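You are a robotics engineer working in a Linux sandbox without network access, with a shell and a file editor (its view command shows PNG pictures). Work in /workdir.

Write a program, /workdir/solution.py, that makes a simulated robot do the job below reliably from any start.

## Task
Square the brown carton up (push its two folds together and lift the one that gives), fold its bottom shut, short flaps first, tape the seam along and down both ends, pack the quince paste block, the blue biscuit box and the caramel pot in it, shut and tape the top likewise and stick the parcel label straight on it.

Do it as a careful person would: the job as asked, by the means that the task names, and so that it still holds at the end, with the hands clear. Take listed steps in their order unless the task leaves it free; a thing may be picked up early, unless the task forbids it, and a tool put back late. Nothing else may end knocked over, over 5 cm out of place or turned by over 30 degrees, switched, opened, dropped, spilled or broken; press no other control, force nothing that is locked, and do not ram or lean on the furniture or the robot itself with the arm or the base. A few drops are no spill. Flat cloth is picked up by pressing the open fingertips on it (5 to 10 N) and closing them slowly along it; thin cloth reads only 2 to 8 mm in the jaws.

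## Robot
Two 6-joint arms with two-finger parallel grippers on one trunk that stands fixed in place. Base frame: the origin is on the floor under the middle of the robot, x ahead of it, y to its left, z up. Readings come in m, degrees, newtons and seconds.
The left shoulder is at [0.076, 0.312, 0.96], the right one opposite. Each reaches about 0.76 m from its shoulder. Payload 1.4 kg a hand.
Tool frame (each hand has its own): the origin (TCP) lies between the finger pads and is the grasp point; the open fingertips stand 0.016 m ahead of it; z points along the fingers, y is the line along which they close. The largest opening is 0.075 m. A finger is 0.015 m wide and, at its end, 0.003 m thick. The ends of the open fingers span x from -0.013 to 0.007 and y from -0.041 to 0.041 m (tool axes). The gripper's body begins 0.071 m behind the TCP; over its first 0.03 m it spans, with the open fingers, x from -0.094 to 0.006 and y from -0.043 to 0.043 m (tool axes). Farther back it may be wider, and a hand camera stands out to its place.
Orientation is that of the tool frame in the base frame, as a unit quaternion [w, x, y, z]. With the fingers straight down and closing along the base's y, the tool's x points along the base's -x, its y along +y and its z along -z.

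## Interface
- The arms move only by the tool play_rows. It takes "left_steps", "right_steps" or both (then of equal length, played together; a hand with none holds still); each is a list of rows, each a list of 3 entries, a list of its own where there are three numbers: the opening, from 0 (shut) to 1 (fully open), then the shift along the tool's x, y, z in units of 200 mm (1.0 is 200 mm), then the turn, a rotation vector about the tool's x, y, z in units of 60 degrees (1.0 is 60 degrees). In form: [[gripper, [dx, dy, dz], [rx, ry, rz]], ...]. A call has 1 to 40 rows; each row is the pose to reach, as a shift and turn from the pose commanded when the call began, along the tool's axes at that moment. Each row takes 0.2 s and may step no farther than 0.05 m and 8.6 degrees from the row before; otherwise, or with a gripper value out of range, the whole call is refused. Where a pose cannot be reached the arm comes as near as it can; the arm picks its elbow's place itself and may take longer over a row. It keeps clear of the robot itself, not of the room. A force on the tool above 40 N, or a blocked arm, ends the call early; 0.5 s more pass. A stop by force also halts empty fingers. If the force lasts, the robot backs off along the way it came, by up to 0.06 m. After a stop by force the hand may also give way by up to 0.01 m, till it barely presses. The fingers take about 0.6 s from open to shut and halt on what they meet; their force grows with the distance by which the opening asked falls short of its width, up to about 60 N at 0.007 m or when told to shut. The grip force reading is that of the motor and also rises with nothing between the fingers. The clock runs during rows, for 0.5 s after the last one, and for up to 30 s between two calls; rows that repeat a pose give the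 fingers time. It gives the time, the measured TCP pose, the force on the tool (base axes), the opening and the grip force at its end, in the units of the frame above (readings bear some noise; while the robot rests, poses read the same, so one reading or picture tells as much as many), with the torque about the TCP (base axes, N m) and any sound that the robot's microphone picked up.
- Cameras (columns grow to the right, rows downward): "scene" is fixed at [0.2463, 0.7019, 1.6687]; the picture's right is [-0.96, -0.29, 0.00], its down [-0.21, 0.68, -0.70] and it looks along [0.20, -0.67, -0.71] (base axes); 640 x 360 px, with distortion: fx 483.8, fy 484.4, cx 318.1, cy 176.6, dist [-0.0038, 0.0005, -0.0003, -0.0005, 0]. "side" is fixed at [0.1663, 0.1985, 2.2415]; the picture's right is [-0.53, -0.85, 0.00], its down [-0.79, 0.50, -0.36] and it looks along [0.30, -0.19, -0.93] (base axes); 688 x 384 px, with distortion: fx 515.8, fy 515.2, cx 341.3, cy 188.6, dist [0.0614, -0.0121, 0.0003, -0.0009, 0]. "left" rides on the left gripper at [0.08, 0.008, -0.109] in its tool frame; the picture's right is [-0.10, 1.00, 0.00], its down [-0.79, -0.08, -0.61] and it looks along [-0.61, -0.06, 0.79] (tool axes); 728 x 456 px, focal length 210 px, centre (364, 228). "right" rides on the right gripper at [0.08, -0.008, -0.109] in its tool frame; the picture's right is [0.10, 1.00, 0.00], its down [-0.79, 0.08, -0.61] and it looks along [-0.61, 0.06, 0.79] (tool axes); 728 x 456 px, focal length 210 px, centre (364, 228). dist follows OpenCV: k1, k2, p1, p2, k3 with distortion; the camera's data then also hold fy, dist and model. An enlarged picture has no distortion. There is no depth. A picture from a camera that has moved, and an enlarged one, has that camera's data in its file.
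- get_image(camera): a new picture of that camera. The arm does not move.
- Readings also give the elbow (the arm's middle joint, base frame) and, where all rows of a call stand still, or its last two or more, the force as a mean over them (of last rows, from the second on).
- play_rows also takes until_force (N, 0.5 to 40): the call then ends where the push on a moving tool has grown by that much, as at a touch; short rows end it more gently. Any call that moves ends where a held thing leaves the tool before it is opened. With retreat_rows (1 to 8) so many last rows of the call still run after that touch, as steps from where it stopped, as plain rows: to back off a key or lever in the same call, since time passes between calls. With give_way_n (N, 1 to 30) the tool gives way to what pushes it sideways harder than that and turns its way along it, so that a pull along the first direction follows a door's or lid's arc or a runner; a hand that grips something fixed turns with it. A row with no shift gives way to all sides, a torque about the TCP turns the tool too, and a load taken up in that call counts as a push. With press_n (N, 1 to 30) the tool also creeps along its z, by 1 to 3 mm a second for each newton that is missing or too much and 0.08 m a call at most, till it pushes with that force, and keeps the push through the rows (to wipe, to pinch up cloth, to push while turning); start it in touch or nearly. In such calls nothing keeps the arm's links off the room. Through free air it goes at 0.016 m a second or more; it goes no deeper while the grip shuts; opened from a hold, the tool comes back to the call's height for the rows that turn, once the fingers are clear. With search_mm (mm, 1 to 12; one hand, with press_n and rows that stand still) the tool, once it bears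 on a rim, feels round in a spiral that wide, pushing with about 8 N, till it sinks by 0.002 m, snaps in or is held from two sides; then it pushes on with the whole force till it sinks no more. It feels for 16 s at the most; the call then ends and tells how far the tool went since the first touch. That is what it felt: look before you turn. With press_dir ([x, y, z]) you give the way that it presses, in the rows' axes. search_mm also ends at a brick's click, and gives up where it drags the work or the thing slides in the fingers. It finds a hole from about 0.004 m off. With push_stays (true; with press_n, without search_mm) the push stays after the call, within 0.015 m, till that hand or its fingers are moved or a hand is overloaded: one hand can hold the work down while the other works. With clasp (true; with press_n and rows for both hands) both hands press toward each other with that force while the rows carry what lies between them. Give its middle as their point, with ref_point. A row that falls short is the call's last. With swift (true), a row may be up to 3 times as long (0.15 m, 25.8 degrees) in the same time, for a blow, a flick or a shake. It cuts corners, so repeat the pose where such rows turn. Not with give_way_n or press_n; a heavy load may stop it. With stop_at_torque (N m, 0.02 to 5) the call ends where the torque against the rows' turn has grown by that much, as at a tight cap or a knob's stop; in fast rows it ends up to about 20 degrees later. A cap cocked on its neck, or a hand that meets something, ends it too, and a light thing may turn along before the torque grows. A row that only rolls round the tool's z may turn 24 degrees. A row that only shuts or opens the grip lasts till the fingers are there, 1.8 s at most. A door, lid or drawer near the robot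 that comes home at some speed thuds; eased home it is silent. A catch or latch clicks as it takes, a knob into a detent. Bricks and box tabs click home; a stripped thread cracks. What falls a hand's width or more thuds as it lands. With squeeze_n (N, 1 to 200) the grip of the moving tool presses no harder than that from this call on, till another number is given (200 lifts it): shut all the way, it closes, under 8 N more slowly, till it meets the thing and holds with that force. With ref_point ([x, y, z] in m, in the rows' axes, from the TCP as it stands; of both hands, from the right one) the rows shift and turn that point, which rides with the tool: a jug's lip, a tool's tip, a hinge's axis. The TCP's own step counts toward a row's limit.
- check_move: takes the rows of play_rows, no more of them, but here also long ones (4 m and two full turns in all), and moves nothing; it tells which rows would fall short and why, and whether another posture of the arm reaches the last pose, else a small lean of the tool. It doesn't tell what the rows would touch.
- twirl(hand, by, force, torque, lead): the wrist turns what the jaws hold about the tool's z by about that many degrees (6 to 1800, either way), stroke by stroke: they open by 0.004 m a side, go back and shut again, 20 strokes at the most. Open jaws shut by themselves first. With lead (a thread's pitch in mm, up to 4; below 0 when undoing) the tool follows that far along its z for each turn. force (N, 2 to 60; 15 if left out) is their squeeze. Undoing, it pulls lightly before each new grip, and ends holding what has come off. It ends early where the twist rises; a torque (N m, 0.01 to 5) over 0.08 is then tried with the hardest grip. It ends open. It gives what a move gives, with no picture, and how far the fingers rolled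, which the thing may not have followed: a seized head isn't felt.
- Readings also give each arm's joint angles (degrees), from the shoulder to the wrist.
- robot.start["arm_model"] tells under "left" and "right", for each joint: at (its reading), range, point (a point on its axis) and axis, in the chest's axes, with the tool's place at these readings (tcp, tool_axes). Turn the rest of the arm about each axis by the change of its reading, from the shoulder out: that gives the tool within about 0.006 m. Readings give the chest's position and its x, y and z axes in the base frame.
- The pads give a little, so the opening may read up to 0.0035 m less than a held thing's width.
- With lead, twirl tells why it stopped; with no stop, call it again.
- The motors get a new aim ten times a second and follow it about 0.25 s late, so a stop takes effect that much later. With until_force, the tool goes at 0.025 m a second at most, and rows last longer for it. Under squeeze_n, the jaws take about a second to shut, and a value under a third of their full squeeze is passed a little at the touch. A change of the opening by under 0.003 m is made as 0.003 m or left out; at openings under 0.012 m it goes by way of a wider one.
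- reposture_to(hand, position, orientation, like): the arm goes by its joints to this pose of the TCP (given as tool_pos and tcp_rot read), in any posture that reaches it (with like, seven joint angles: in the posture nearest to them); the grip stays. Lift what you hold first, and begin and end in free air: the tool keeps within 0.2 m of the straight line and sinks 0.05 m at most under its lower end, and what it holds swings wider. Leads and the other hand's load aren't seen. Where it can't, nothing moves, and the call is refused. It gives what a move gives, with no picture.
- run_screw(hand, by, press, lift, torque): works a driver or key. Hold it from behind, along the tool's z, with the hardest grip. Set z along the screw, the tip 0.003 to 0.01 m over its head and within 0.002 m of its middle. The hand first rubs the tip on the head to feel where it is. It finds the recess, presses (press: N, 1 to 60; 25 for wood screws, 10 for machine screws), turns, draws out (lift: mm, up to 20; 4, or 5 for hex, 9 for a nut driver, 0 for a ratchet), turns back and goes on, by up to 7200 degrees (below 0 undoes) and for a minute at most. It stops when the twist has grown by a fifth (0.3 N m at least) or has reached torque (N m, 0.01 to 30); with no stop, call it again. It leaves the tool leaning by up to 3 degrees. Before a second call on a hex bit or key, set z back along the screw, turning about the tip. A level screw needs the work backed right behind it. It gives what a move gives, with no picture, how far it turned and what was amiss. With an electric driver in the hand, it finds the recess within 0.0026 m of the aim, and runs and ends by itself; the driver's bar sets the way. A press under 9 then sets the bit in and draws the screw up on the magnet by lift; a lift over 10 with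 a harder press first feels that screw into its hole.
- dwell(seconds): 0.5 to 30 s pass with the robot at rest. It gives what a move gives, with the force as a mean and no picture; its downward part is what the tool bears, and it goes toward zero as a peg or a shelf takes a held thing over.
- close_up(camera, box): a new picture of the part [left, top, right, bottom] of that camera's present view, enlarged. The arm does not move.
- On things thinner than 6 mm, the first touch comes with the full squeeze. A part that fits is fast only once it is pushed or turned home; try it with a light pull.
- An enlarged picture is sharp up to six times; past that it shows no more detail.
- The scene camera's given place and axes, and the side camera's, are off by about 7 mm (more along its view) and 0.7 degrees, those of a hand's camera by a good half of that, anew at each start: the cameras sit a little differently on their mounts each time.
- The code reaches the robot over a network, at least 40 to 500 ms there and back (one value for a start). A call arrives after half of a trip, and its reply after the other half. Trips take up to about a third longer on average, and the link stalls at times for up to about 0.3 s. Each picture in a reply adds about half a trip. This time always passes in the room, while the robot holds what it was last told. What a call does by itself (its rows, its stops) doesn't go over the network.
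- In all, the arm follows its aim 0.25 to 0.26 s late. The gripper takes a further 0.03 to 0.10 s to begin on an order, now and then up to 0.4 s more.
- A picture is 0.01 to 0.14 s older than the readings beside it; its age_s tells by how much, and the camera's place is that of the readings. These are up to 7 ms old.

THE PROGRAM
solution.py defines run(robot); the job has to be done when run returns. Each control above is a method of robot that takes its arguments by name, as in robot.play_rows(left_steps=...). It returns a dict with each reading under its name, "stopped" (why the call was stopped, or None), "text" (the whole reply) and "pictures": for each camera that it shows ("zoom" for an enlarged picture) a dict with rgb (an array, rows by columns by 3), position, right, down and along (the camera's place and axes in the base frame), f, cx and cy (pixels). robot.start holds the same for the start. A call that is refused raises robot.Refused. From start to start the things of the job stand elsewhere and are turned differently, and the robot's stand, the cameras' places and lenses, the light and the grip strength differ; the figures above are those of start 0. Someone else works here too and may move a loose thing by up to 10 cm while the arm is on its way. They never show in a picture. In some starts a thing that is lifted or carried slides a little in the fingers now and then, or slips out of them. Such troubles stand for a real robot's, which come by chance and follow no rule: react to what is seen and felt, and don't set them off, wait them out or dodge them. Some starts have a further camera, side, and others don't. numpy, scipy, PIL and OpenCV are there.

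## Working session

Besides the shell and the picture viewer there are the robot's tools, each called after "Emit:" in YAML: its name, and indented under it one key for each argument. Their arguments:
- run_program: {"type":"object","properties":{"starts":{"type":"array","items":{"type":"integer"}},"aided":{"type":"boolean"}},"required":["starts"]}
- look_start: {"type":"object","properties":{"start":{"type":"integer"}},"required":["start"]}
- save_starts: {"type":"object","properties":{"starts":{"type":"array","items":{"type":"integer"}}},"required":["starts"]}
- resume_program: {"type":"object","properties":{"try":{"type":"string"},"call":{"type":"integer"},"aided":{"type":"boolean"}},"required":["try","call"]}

Start 0 reads:
t: 0.0
left_tool_pos: [0.3252, 0.5259, 0.9548]
left_tcp_rot: [0.0, -0.002, 1.0, 0.007]
left_wrist_force: [0.9, -0.4, -0.8]
left_moment: [0.0, 0.02, -0.01]
left_opening: 0.075
left_gripper_force: 0.0
left_joint angles: [-35.9, 24.3, 0.0, 80.7, 74.5, 90.7, -35.7]
left_elbow: [0.1641, 0.3751, 1.201]
right_tool_pos: [0.3157, -0.1106, 0.9544]
right_tcp_rot: [0.002, -0.001, 1.0, -0.002]
right_wrist_force: [-0.6, 0.2, 0.7]
right_moment: [0.02, 0.01, -0.02]
right_opening: 0.075
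right_gripper_force: 0.1
right_joint angles: [32.5, 18.2, 0.0, 89.1, 72.6, 90.3, 32.3]
right_elbow: [0.1458, -0.2451, 1.2109]
chest position: [-0.0001, 0.0001, 0.9599]
chest axes: [[1.0, -0.0002, 0.0], [0.0002, 1.0, 0.0], [0.0, 0.0, 1.0]]
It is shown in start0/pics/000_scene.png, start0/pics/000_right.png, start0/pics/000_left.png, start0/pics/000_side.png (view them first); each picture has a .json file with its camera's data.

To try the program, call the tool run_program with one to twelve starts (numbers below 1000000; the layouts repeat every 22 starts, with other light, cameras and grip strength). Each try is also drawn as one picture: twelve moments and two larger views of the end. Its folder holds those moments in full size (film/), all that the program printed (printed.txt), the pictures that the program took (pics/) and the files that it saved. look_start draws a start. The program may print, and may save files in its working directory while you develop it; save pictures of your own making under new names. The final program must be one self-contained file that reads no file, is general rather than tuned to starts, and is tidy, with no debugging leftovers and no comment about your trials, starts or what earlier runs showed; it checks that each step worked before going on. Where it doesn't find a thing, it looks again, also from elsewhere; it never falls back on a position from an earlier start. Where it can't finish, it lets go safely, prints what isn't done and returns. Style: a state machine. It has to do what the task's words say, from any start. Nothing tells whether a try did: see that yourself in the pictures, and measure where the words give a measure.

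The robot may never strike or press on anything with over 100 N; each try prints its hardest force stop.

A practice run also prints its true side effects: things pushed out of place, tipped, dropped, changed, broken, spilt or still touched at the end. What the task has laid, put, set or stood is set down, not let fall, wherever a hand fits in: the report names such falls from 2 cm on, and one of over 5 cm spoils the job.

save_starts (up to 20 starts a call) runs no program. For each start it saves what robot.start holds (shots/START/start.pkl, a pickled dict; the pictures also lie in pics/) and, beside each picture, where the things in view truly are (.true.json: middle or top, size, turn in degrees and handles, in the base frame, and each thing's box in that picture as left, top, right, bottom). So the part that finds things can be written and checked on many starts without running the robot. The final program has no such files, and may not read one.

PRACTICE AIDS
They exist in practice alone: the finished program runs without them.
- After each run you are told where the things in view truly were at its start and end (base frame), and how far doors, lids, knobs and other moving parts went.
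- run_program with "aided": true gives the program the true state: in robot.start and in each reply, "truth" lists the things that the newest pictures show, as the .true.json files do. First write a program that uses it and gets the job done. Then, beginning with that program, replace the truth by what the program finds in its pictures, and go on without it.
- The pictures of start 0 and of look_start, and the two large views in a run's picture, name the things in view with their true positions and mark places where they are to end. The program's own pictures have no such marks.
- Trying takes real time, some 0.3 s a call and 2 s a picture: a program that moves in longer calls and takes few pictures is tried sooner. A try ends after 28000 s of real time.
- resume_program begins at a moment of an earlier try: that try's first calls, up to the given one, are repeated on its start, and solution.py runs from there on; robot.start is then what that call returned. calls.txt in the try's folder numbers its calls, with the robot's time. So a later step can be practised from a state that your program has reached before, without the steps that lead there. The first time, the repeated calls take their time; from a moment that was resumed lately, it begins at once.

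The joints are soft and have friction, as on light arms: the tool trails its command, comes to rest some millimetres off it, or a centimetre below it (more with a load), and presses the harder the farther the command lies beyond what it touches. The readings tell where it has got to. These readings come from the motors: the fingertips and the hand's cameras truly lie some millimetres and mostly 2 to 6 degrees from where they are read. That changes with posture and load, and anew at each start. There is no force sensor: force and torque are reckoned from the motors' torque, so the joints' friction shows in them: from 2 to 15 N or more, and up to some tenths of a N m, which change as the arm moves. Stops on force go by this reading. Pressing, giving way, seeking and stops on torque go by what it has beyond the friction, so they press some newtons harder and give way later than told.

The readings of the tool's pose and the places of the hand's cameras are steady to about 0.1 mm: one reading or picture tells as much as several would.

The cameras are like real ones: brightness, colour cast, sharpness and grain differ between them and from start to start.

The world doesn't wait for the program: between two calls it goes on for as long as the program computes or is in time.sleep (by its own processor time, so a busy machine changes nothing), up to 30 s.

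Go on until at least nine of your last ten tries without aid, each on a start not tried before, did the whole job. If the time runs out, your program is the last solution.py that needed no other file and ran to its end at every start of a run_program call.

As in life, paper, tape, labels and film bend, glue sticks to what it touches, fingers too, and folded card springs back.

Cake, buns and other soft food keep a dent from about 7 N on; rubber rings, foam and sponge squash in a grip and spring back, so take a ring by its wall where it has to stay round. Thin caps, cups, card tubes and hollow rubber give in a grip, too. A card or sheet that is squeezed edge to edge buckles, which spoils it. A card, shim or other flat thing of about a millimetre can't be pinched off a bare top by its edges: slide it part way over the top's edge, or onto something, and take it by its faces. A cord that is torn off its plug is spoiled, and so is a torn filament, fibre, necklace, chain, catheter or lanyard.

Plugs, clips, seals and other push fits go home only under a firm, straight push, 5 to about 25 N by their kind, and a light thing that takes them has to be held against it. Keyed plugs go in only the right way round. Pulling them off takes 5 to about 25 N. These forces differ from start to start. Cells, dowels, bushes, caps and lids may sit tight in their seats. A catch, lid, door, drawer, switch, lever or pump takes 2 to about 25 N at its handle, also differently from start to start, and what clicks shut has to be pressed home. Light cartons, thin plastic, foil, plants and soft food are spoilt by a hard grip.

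```bash
cd /workdir; ls -laR . | head -50; nproc; free -g; python3 -V; pip list 2>/dev/null | head -50
```

```text
.:
total 16
drwxr-xr-x  4 agent agent 4096 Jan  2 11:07 .
drwxr-xr-x 22 root  root  4096 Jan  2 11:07 ..
drwxr-xr-x  2 agent agent 4096 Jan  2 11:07 pics
drwxr-xr-x  3 agent agent 4096 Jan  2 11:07 start0

./pics:
total 8
drwxr-xr-x 2 agent agent 4096 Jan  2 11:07 .
drwxr-xr-x 4 agent agent 4096 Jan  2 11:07 ..

./start0:
total 12
drwxr-xr-x 3 agent agent 4096 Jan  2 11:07 .
drwxr-xr-x 4 agent agent 4096 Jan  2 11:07 ..
drwxr-xr-x 2 agent agent 4096 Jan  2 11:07 pics

./start0/pics:
total 1560
drwxr-xr-x 2 agent agent   4096 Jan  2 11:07 .
drwxr-xr-x 3 agent agent   4096 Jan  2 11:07 ..
-rw-r--r-- 1 agent agent    197 Jan  1  1970 000_left.json
-rw-r--r-- 1 agent agent 409461 Jan  1  1970 000_left.png
-rw-r--r-- 1 agent agent    197 Jan  1  1970 000_right.json
-rw-r--r-- 1 agent agent 410844 Jan  1  1970 000_right.png
-rw-r--r-- 1 agent agent    278 Jan  1  1970 000_scene.json
-rw-r--r-- 1 agent agent 337571 Jan  1  1970 000_scene.png
-rw-r--r-- 1 agent agent    277 Jan  1  1970 000_side.json
-rw-r--r-- 1 agent agent 408509 Jan  1  1970 000_side.png
2
               total        used        free      shared  buff/cache   available
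Mem:               3           0           3           0           0           3
Swap:              0           0           0
Python 3.13.15
```

View /workdir/start0/pics/000_scene.png

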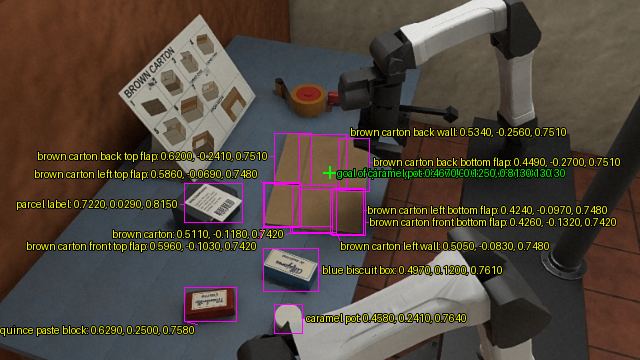

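View /workdir/start0/pics/000_side.png

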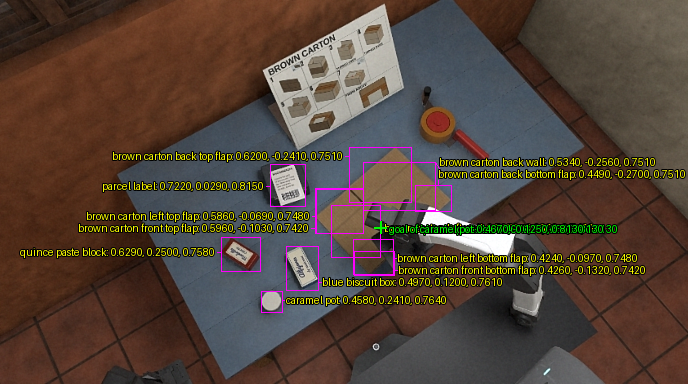

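View /workdir/start0/pics/000_left.png

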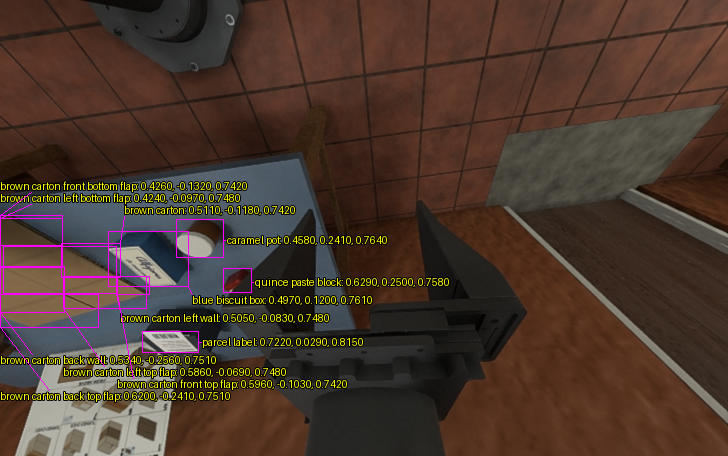

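View /workdir/start0/pics/000_right.png

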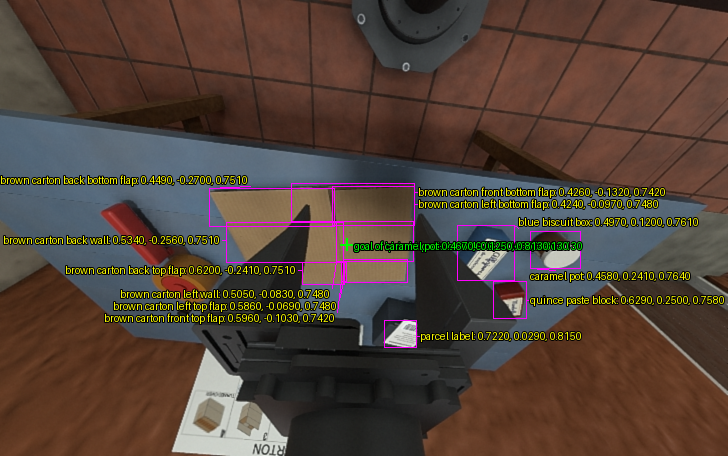

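Emit:
save_starts:
  starts: [0,1,2,3,4,5,6,7,8,9,10,11,12,13,14,15,16,17,18,19]

```text
shots/0: start.pkl, pics/000_scene.true.json, pics/000_right.true.json, pics/000_left.true.json, pics/000_side.true.json
shots/1: start.pkl, pics/000_scene.true.json, pics/000_right.true.json, pics/000_left.true.json, pics/000_side.true.json
shots/2: start.pkl, pics/000_scene.true.json, pics/000_right.true.json, pics/000_left.true.json, pics/000_side.true.json
shots/3: start.pkl, pics/000_scene.true.json, pics/000_right.true.json, pics/000_left.true.json, pics/000_side.true.json
shots/4: start.pkl, pics/000_scene.true.json, pics/000_right.true.json, pics/000_left.true.json, pics/000_side.true.json
shots/5: start.pkl, pics/000_scene.true.json, pics/000_right.true.json, pics/000_left.true.json, pics/000_side.true.json
shots/6: start.pkl, pics/000_scene.true.json, pics/000_right.true.json, pics/000_left.true.json, pics/000_side.true.json
shots/7: start.pkl, pics/000_scene.true.json, pics/000_right.true.json, pics/000_left.true.json, pics/000_side.true.json
shots/8: start.pkl, pics/000_scene.true.json, pics/000_right.true.json, pics/000_left.true.json, pics/000_side.true.json
shots/9: start.pkl, pics/000_scene.true.json, pics/000_right.true.json, pics/000_left.true.json, pics/000_side.true.json
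shots/10: start.pkl, pics/000_scene.true.json, pics/000_right.true.json, pics/000_left.true.json, pics/000_side.true.json
shots/11: start.pkl, pics/000_scene.true.json, pics/000_right.true.json, pics/000_left.true.json, pics/000_side.true.json
shots/12: start.pkl, pics/000_scene.true.json, pics/000_right.true.json, pics/000_left.true.json, pics/000_side.true.json
shots/13: start.pkl, pics/000_scene.true.json, pics/000_right.true.json, pics/000_left.true.json, pics/000_side.true.json
shots/14: start.pkl, pics/000_scene.true.json, pics/000_right.true.json, pics/000_left.true.json, pics/000_side.true.json
shots/15: start.pkl, pics/000_scene.true.json, pics/000_right.true.json, pics/000_left.true.json, pics/000_side.true.json
shots/16: start.pkl, pics/000_scene.true.json, pics/000_right.true.json, pics/000_left.true.json, pics/000_side.true.json
shots/17: start.pkl, pics/000_scene.true.json, pics/000_right.true.json, pics/000_left.true.json, pics/000_side.true.json
shots/18: start.pkl, pics/000_scene.true.json, pics/000_right.true.json, pics/000_left.true.json, pics/000_side.true.json
shots/19: start.pkl, pics/000_scene.true.json, pics/000_right.true.json, pics/000_left.true.json, pics/000_side.true.json
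```

```bash
cd /workdir; cat start0/pics/*.json; python3 -c "import numpy, scipy, cv2, PIL; print(numpy.__version__, scipy.__version__, cv2.__version__, PIL.__version__)"; python3 -c "import mujoco" ; python3 -c "import matplotlib"; which gcc g++
```

```text
{"position": [0.2444, 0.5317, 1.0647], "right": [0.0942, 0.9954, 0.016], "down": [0.788, -0.0843, 0.6099], "along": [0.6084, -0.0448, -0.7923], "f": 209.6, "cx": 364.0, "cy": 228.0, "age_s": 0.034}{"position": [0.2353, -0.1183, 1.0638], "right": [-0.0997, 0.995, -0.0022], "down": [0.7849, 0.08, 0.6146], "along": [0.6117, 0.0595, -0.7889], "f": 209.6, "cx": 364.0, "cy": 228.0, "age_s": 0.034}{"position": [0.2463, 0.7019, 1.6687], "right": [-0.957, -0.2902, 0.0], "down": [-0.2066, 0.6815, -0.7021], "along": [0.2037, -0.6719, -0.7121], "f": 483.8, "cx": 318.1, "cy": 176.6, "fy": 484.4, "dist": [-0.0038, 0.0005, -0.0003, -0.0005, 0], "model": "radial", "age_s": 0.043}{"position": [0.1663, 0.1985, 2.2415], "right": [-0.5342, -0.8454, 0.0], "down": [-0.7888, 0.4984, -0.3596], "along": [0.304, -0.1921, -0.9331], "f": 515.8, "cx": 341.3, "cy": 188.6, "fy": 515.2, "dist": [0.0614, -0.0121, 0.0003, -0.0009, 0], "model": "radial", "age_s": 0.023}2.3.5 1.16.1 4.12.0 12.3.0Traceback (most recent call last):
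  File "<string>", line 1, in <module>
    import matplotlib
ModuleNotFoundError: No module named 'matplotlib'
which: no gcc in (/usr/local/sbin:/usr/local/bin:/usr/sbin:/usr/bin:/sbin:/bin)
which: no g++ in (/usr/local/sbin:/usr/local/bin:/usr/sbin:/usr/bin:/sbin:/bin)
```

```bash
cd /workdir; python3 -c "import mujoco; print(mujoco.__version__)"; python3 - <<'E'
import pickle, json
s=pickle.load(open('shots/0/start.pkl','rb'))
for k,v in s.items():
    if k=='pictures':
        for c,p in v.items(): print(c,{a:(b.shape if a=='rgb' else b) for a,b in p.items()})
    else: print(k,':',v)
print(json.dumps(json.load(open('shots/0/pics/000_scene.true.json')),indent=None))
E
ls shots/*/pics | head -40
```

```text
3.10.0
stopped : None
text : t: 0.0
left_tool_pos: [0.3252, 0.5259, 0.9548]
left_tcp_rot: [0.0, -0.002, 1.0, 0.007]
left_wrist_force: [0.9, -0.4, -0.8]
left_moment: [0.0, 0.02, -0.01]
left_opening: 0.075
left_gripper_force: 0.0
left_joint angles: [-35.9, 24.3, 0.0, 80.7, 74.5, 90.7, -35.7]
left_elbow: [0.1641, 0.3751, 1.201]
right_tool_pos: [0.3157, -0.1106, 0.9544]
right_tcp_rot: [0.002, -0.001, 1.0, -0.002]
right_wrist_force: [-0.6, 0.2, 0.7]
right_moment: [0.02, 0.01, -0.02]
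right_opening: 0.075
right_gripper_force: 0.1
right_joint angles: [32.5, 18.2, 0.0, 89.1, 72.6, 90.3, 32.3]
right_elbow: [0.1458, -0.2451, 1.2109]
chest position: [-0.0001, 0.0001, 0.9599]
chest axes: [[1.0, -0.0002, 0.0], [0.0002, 1.0, 0.0], [0.0, 0.0, 1.0]]
t : 0.0
left_tool_pos : [0.3252, 0.5259, 0.9548]
left_tcp_rot : [0.0, -0.002, 1.0, 0.007]
left_wrist_force : [0.9, -0.4, -0.8]
left_moment : [0.0, 0.02, -0.01]
left_opening : 0.075
left_gripper_force : 0.0
left_joint angles : [-35.9, 24.3, 0.0, 80.7, 74.5, 90.7, -35.7]
left_elbow : [0.1641, 0.3751, 1.201]
right_tool_pos : [0.3157, -0.1106, 0.9544]
right_tcp_rot : [0.002, -0.001, 1.0, -0.002]
right_wrist_force : [-0.6, 0.2, 0.7]
right_moment : [0.02, 0.01, -0.02]
right_opening : 0.075
right_gripper_force : 0.1
right_joint angles : [32.5, 18.2, 0.0, 89.1, 72.6, 90.3, 32.3]
right_elbow : [0.1458, -0.2451, 1.2109]
chest position : [-0.0001, 0.0001, 0.9599]
chest axes : [[1.0, -0.0002, 0.0], [0.0002, 1.0, 0.0], [0.0, 0.0, 1.0]]
scene {'position': array([0.2463, 0.7019, 1.6687]), 'right': array([-0.957 , -0.2902,  0.    ]), 'down': array([-0.2066,  0.6815, -0.7021]), 'along': array([ 0.2037, -0.6719, -0.7121]), 'f': 483.8, 'cx': 318.1, 'cy': 176.6, 'fy': 484.4, 'dist': array([-0.0038,  0.0005, -0.0003, -0.0005,  0.    ]), 'model': 'radial', 'age_s': 0.043, 'rgb': (360, 640, 3)}
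right {'position': array([ 0.2353, -0.1183,  1.0638]), 'right': array([-0.0997,  0.995 , -0.0022]), 'down': array([0.7849, 0.08  , 0.6146]), 'along': array([ 0.6117,  0.0595, -0.7889]), 'f': 209.6, 'cx': 364.0, 'cy': 228.0, 'age_s': 0.034, 'rgb': (456, 728, 3)}
left {'position': array([0.2444, 0.5317, 1.0647]), 'right': array([0.0942, 0.9954, 0.016 ]), 'down': array([ 0.788 , -0.0843,  0.6099]), 'along': array([ 0.6084, -0.0448, -0.7923]), 'f': 209.6, 'cx': 364.0, 'cy': 228.0, 'age_s': 0.034, 'rgb': (456, 728, 3)}
side {'position': array([0.1663, 0.1985, 2.2415]), 'right': array([-0.5342, -0.8454,  0.    ]), 'down': array([-0.7888,  0.4984, -0.3596]), 'along': array([ 0.304 , -0.1921, -0.9331]), 'f': 515.8, 'cx': 341.3, 'cy': 188.6, 'fy': 515.2, 'dist': array([ 0.0614, -0.0121,  0.0003, -0.0009,  0.    ]), 'model': 'radial', 'age_s': 0.023, 'rgb': (384, 688, 3)}
arm_model : {'left': {'at': [-35.87, 24.35, 0.0, 80.7, 74.49, 90.7, -35.68], 'range': [[-148.0, 173.0], [-88.0, 118.0], [0.0, 0.0], [2.0, 175.0], [-88.0, 88.0], [2.0, 178.0], [-118.0, 118.0]], 'point': [[0.06, 0.3, -0.0409], [0.0762, 0.3117, 0.0], [0.0762, 0.3117, 0.0], [0.1644, 0.3755, 0.2405], [0.3688, 0.5232, 0.2349], [0.4012, 0.5467, 0.1612], [0.3692, 0.5241, 0.1256]], 'axis': [[0.0, 0.0, -1.0], [-0.586, 0.8103, 0.0], [0.0, 0.0, 0.0], [-0.586, 0.8103, 0.0], [-0.586, 0.8103, 0.0], [0.8103, 0.5859, 0.008], [0.0007, -0.0146, 0.9999]], 'slides': [False, False, False, False, False, False, False], 'tcp': [0.3251, 0.5259, -0.0054], 'tool_axes': [[-1.0, -0.0034, 0.0006], [-0.0034, 0.9999, 0.0146], [-0.0007, 0.0146, -0.9999]]}, 'right': {'at': [32.46, 18.21, 0.0, 89.15, 72.57, 90.28, 32.33], 'range': [[-148.0, 173.0], [-88.0, 118.0], [0.0, 0.0], [2.0, 175.0], [-88.0, 88.0], [2.0, 178.0], [-118.0, 118.0]], 'point': [[0.06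, -0.3, -0.0409], [0.0769, -0.2892, 0.0], [0.0769, -0.2892, 0.0], [0.1465, -0.245, 0.2508], [0.3589, -0.1098, 0.235], [0.3923, -0.0886, 0.161], [0.3591, -0.1099, 0.1257]], 'axis': [[0.0, 0.0, 1.0], [-0.5368, 0.8437, 0.0], [0.0, 0.0, 0.0], [-0.5368, 0.8437, 0.0], [-0.5368, 0.8437, 0.0], [-0.8437, -0.5368, -0.0013], [0.0037, -0.0035, -1.0]], 'slides': [False, False, False, False, False, False, False], 'tcp': [0.3156, -0.1105, -0.0055], 'tool_axes': [[-1.0, -0.0024, -0.0037], [-0.0024, 1.0, -0.0035], [0.0037, -0.0035, -1.0]]}}
{"time_s": 0.0, "things": [{"name": "brown carton", "centre": [0.511, -0.118, 0.742], "size": [0.21, 0.101, 0.004], "yaw": -80.0, "tilt": 0, "foot_top_z": [0.74, 0.743], "box": [290, 226, 332, 233]}, {"name": "quince paste block", "centre": [0.629, 0.25, 0.758], "size": [0.1, 0.052, 0.036], "yaw": 25.0, "tilt": 0, "foot_top_z": [0.74, 0.776], "box": [184, 287, 236, 321]}, {"name": "brown carton inside", "top": [0.467, -0.125, 0.813], "size": [0.198, 0.128], "yaw": -80.0}, {"name": "blue biscuit box", "centre": [0.497, 0.12, 0.761], "size": [0.11, 0.05, 0.042], "yaw": -5.0, "tilt": 0, "foot_top_z": [0.74, 0.782], "box": [263, 248, 318, 291]}, {"name": "caramel pot", "centre": [0.458, 0.241, 0.764], "size": [0.054, 0.054, 0.048], "yaw": 73.0, "tilt": 0, "foot_top_z": [0.74, 0.788], "box": [274, 304, 302, 333]}, {"name": "parcel label", "centre": [0.722, 0.029, 0.815], "size": [0.076, 0.114, 0.0], "yaw": -103.0, "tilt": 0, "foot_top_z": [0.814, 0.816], "box": [184, 183, 242, 222]}, {"name": "brown carton left bottom flap", "centre": [0.424, -0.097, 0.748], "handles": [[0.401, -0.124, 0.749]], "moves": "turns", "axis": [0.17, -0.99, 0.03], "pivot": [0.459, -0.091, 0.748], "now": 0.0, "shut_open": [90.0, 0.0], "box": [330, 189, 363, 234]}, {"name": "brown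 carton front bottom flap", "centre": [0.426, -0.132, 0.742], "handles": [[0.393, -0.103, 0.742]], "moves": "turns", "axis": [-0.17, 0.99, 0.0], "pivot": [0.461, -0.126, 0.742], "now": 0.0, "shut_open": [90.0, 0.0], "box": [332, 188, 365, 235]}, {"name": "brown carton left wall", "centre": [0.505, -0.083, 0.748], "moves": "turns", "axis": [-0.99, -0.17, 0.0], "pivot": [0.517, -0.152, 0.749], "now": 2.0, "shut_open": [90.0, 0.0], "box": [292, 185, 336, 232]}, {"name": "brown carton back bottom flap", "centre": [0.449, -0.27, 0.751], "handles": [[0.428, -0.308, 0.751]], "moves": "turns", "axis": [0.17, -0.99, 0.0], "pivot": [0.485, -0.264, 0.751], "now": 0.0, "shut_open": [90.0, 0.0], "box": [339, 138, 369, 191]}, {"name": "brown carton back wall", "centre": [0.534, -0.256, 0.751], "moves": "turns", "axis": [-0.99, -0.17, 0.0], "pivot": [0.552, -0.359, 0.749], "now": 178.0, "shut_open": [90.0, 0.0], "box": [299, 134, 346, 189]}, {"name": "brown carton left top flap", "centre": [0.586, -0.069, 0.748], "handles": [[0.613, -0.065, 0.748]], "moves": "turns", "axis": [-0.17, 0.99, -0.03], "pivot": [0.551, -0.075, 0.748], "now": 0.0, "shut_open": [90.0, 0.0], "box": [264, 183, 301, 226]}, {"name": "brown carton front top flap", "centre": [0.596, -0.103, 0.742], "handles": [[0.623, -0.099, 0.742]], "moves": "turns", "axis": [0.17, -0.99, 0.0], "pivot": [0.561, -0.109, 0.742], "now": 0.0, "shut_open": [90.0, 0.0], "box": [263, 182, 299, 227]}, {"name": "brown carton back top flap", "centre": [0.62, -0.241, 0.751], "handles": [[0.646, -0.237, 0.751]], "moves": "turns", "axis": [-0.17, 0.99, 0.0], "pivot": [0.584, -0.247, 0.751], "now": 0.0, "shut_open": [90.0, 0.0], "box": [274, 133, 311, 185]}]}
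shots/0/pics:
000_left.json
000_left.png
000_left.true.json
000_right.json
000_right.png
000_right.true.json
000_scene.json
000_scene.png
000_scene.true.json
000_side.json
000_side.png
000_side.true.json

shots/1/pics:
000_left.json
000_left.png
000_left.true.json
000_right.json
000_right.png
000_right.true.json
000_scene.json
000_scene.png
000_scene.true.json
000_side.json
000_side.png
000_side.true.json

shots/10/pics:
000_left.json
000_left.png
000_left.true.json
000_right.json
000_right.png
000_right.true.json
000_scene.json
000_scene.png
000_scene.true.json
000_side.json
000_side.png
```

```bash
cd /workdir; python3 - <<'E'
from PIL import Image
ims=[Image.open(f'shots/{i}/pics/000_scene.png') for i in range(20)]
print([im.size for im in ims])
for k in range(0,20,10):
    W=Image.new('RGB',(640*3,360*4))
    for j,im in enumerate(ims[k:k+10]):
        W.paste(im.resize((640,360)),((j%3)*640,(j//3)*360))
    W.save(f'/tmp/m{k}.png')
E
```

```text
[(640, 360), (640, 360), (640, 360), (640, 360), (640, 360), (640, 360), (640, 360), (640, 360), (640, 360), (640, 360), (640, 360), (640, 360), (640, 360), (640, 360), (640, 360), (640, 360), (640, 360), (640, 360), (640, 360), (640, 360)]
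```

View /tmp/m0.png

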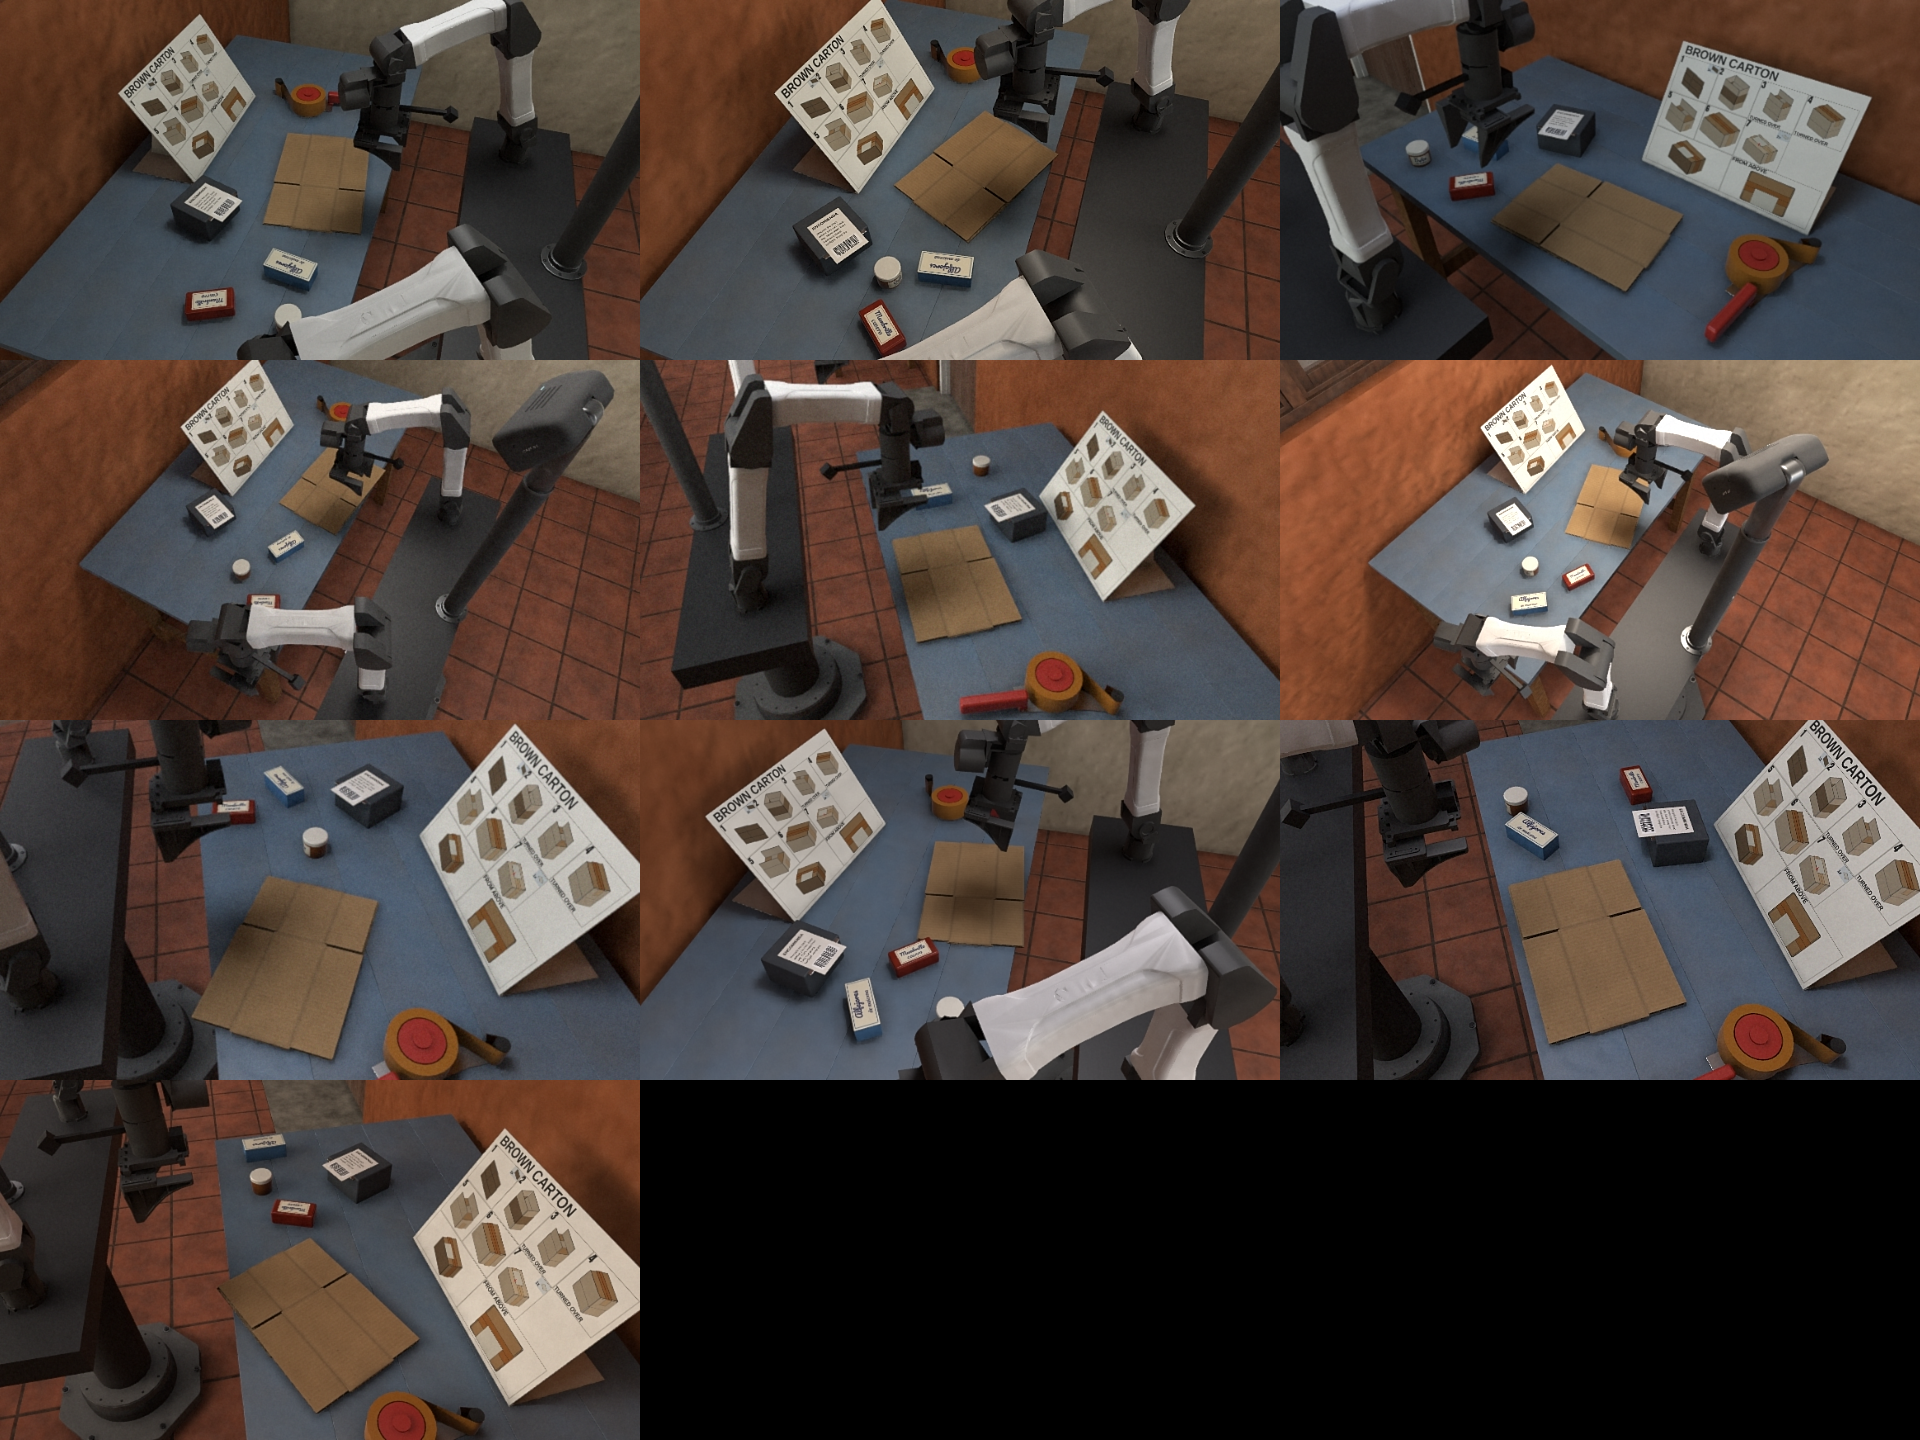

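View /tmp/m10.png

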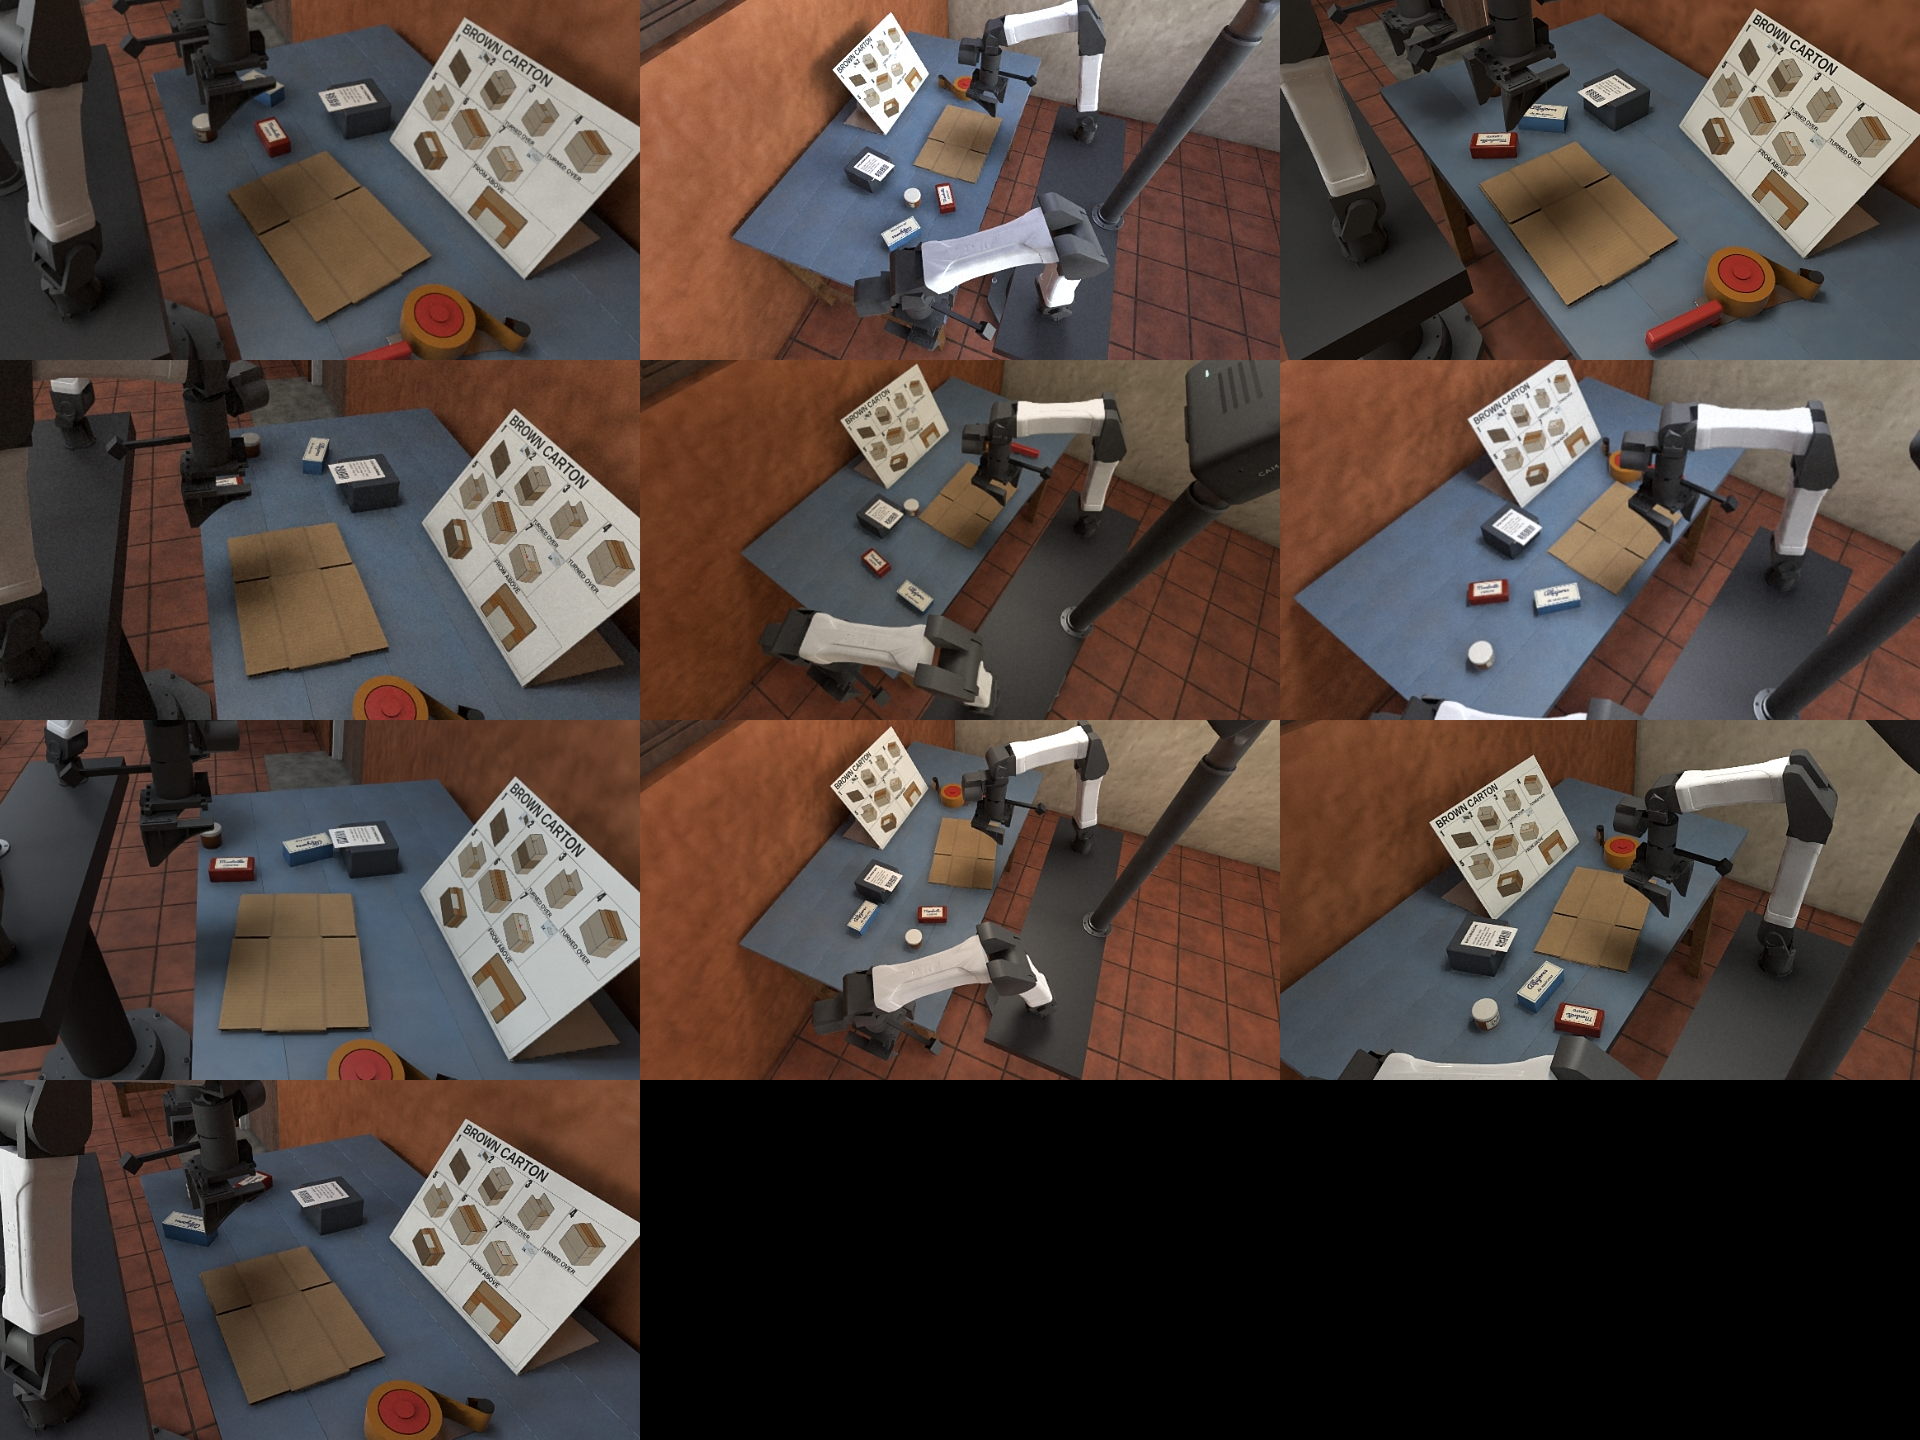

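Emit:
save_starts:
  starts: [20,21,22,23,24,25,26,27,28,29,30,31,32,33,34,35,36,37,38,39]

```text
shots/20: start.pkl, pics/000_scene.true.json, pics/000_right.true.json, pics/000_left.true.json, pics/000_side.true.json
shots/21: start.pkl, pics/000_scene.true.json, pics/000_right.true.json, pics/000_left.true.json, pics/000_side.true.json
shots/22: start.pkl, pics/000_scene.true.json, pics/000_right.true.json, pics/000_left.true.json, pics/000_side.true.json
shots/23: start.pkl, pics/000_scene.true.json, pics/000_right.true.json, pics/000_left.true.json, pics/000_side.true.json
shots/24: start.pkl, pics/000_scene.true.json, pics/000_right.true.json, pics/000_left.true.json, pics/000_side.true.json
shots/25: start.pkl, pics/000_scene.true.json, pics/000_right.true.json, pics/000_left.true.json, pics/000_side.true.json
shots/26: start.pkl, pics/000_scene.true.json, pics/000_right.true.json, pics/000_left.true.json, pics/000_side.true.json
shots/27: start.pkl, pics/000_scene.true.json, pics/000_right.true.json, pics/000_left.true.json, pics/000_side.true.json
shots/28: start.pkl, pics/000_scene.true.json, pics/000_right.true.json, pics/000_left.true.json, pics/000_side.true.json
shots/29: start.pkl, pics/000_scene.true.json, pics/000_right.true.json, pics/000_left.true.json, pics/000_side.true.json
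shots/30: start.pkl, pics/000_scene.true.json, pics/000_right.true.json, pics/000_left.true.json, pics/000_side.true.json
shots/31: start.pkl, pics/000_scene.true.json, pics/000_right.true.json, pics/000_left.true.json, pics/000_side.true.json
shots/32: start.pkl, pics/000_scene.true.json, pics/000_right.true.json, pics/000_left.true.json, pics/000_side.true.json
shots/33: start.pkl, pics/000_scene.true.json, pics/000_right.true.json, pics/000_left.true.json, pics/000_side.true.json
shots/34: start.pkl, pics/000_scene.true.json, pics/000_right.true.json, pics/000_left.true.json, pics/000_side.true.json
shots/35: start.pkl, pics/000_scene.true.json, pics/000_right.true.json, pics/000_left.true.json, pics/000_side.true.json
shots/36: start.pkl, pics/000_scene.true.json, pics/000_right.true.json, pics/000_left.true.json, pics/000_side.true.json
shots/37: start.pkl, pics/000_scene.true.json, pics/000_right.true.json, pics/000_left.true.json, pics/000_side.true.json
shots/38: start.pkl, pics/000_scene.true.json, pics/000_right.true.json, pics/000_left.true.json, pics/000_side.true.json
shots/39: start.pkl, pics/000_scene.true.json, pics/000_right.true.json, pics/000_left.true.json, pics/000_side.true.json
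```

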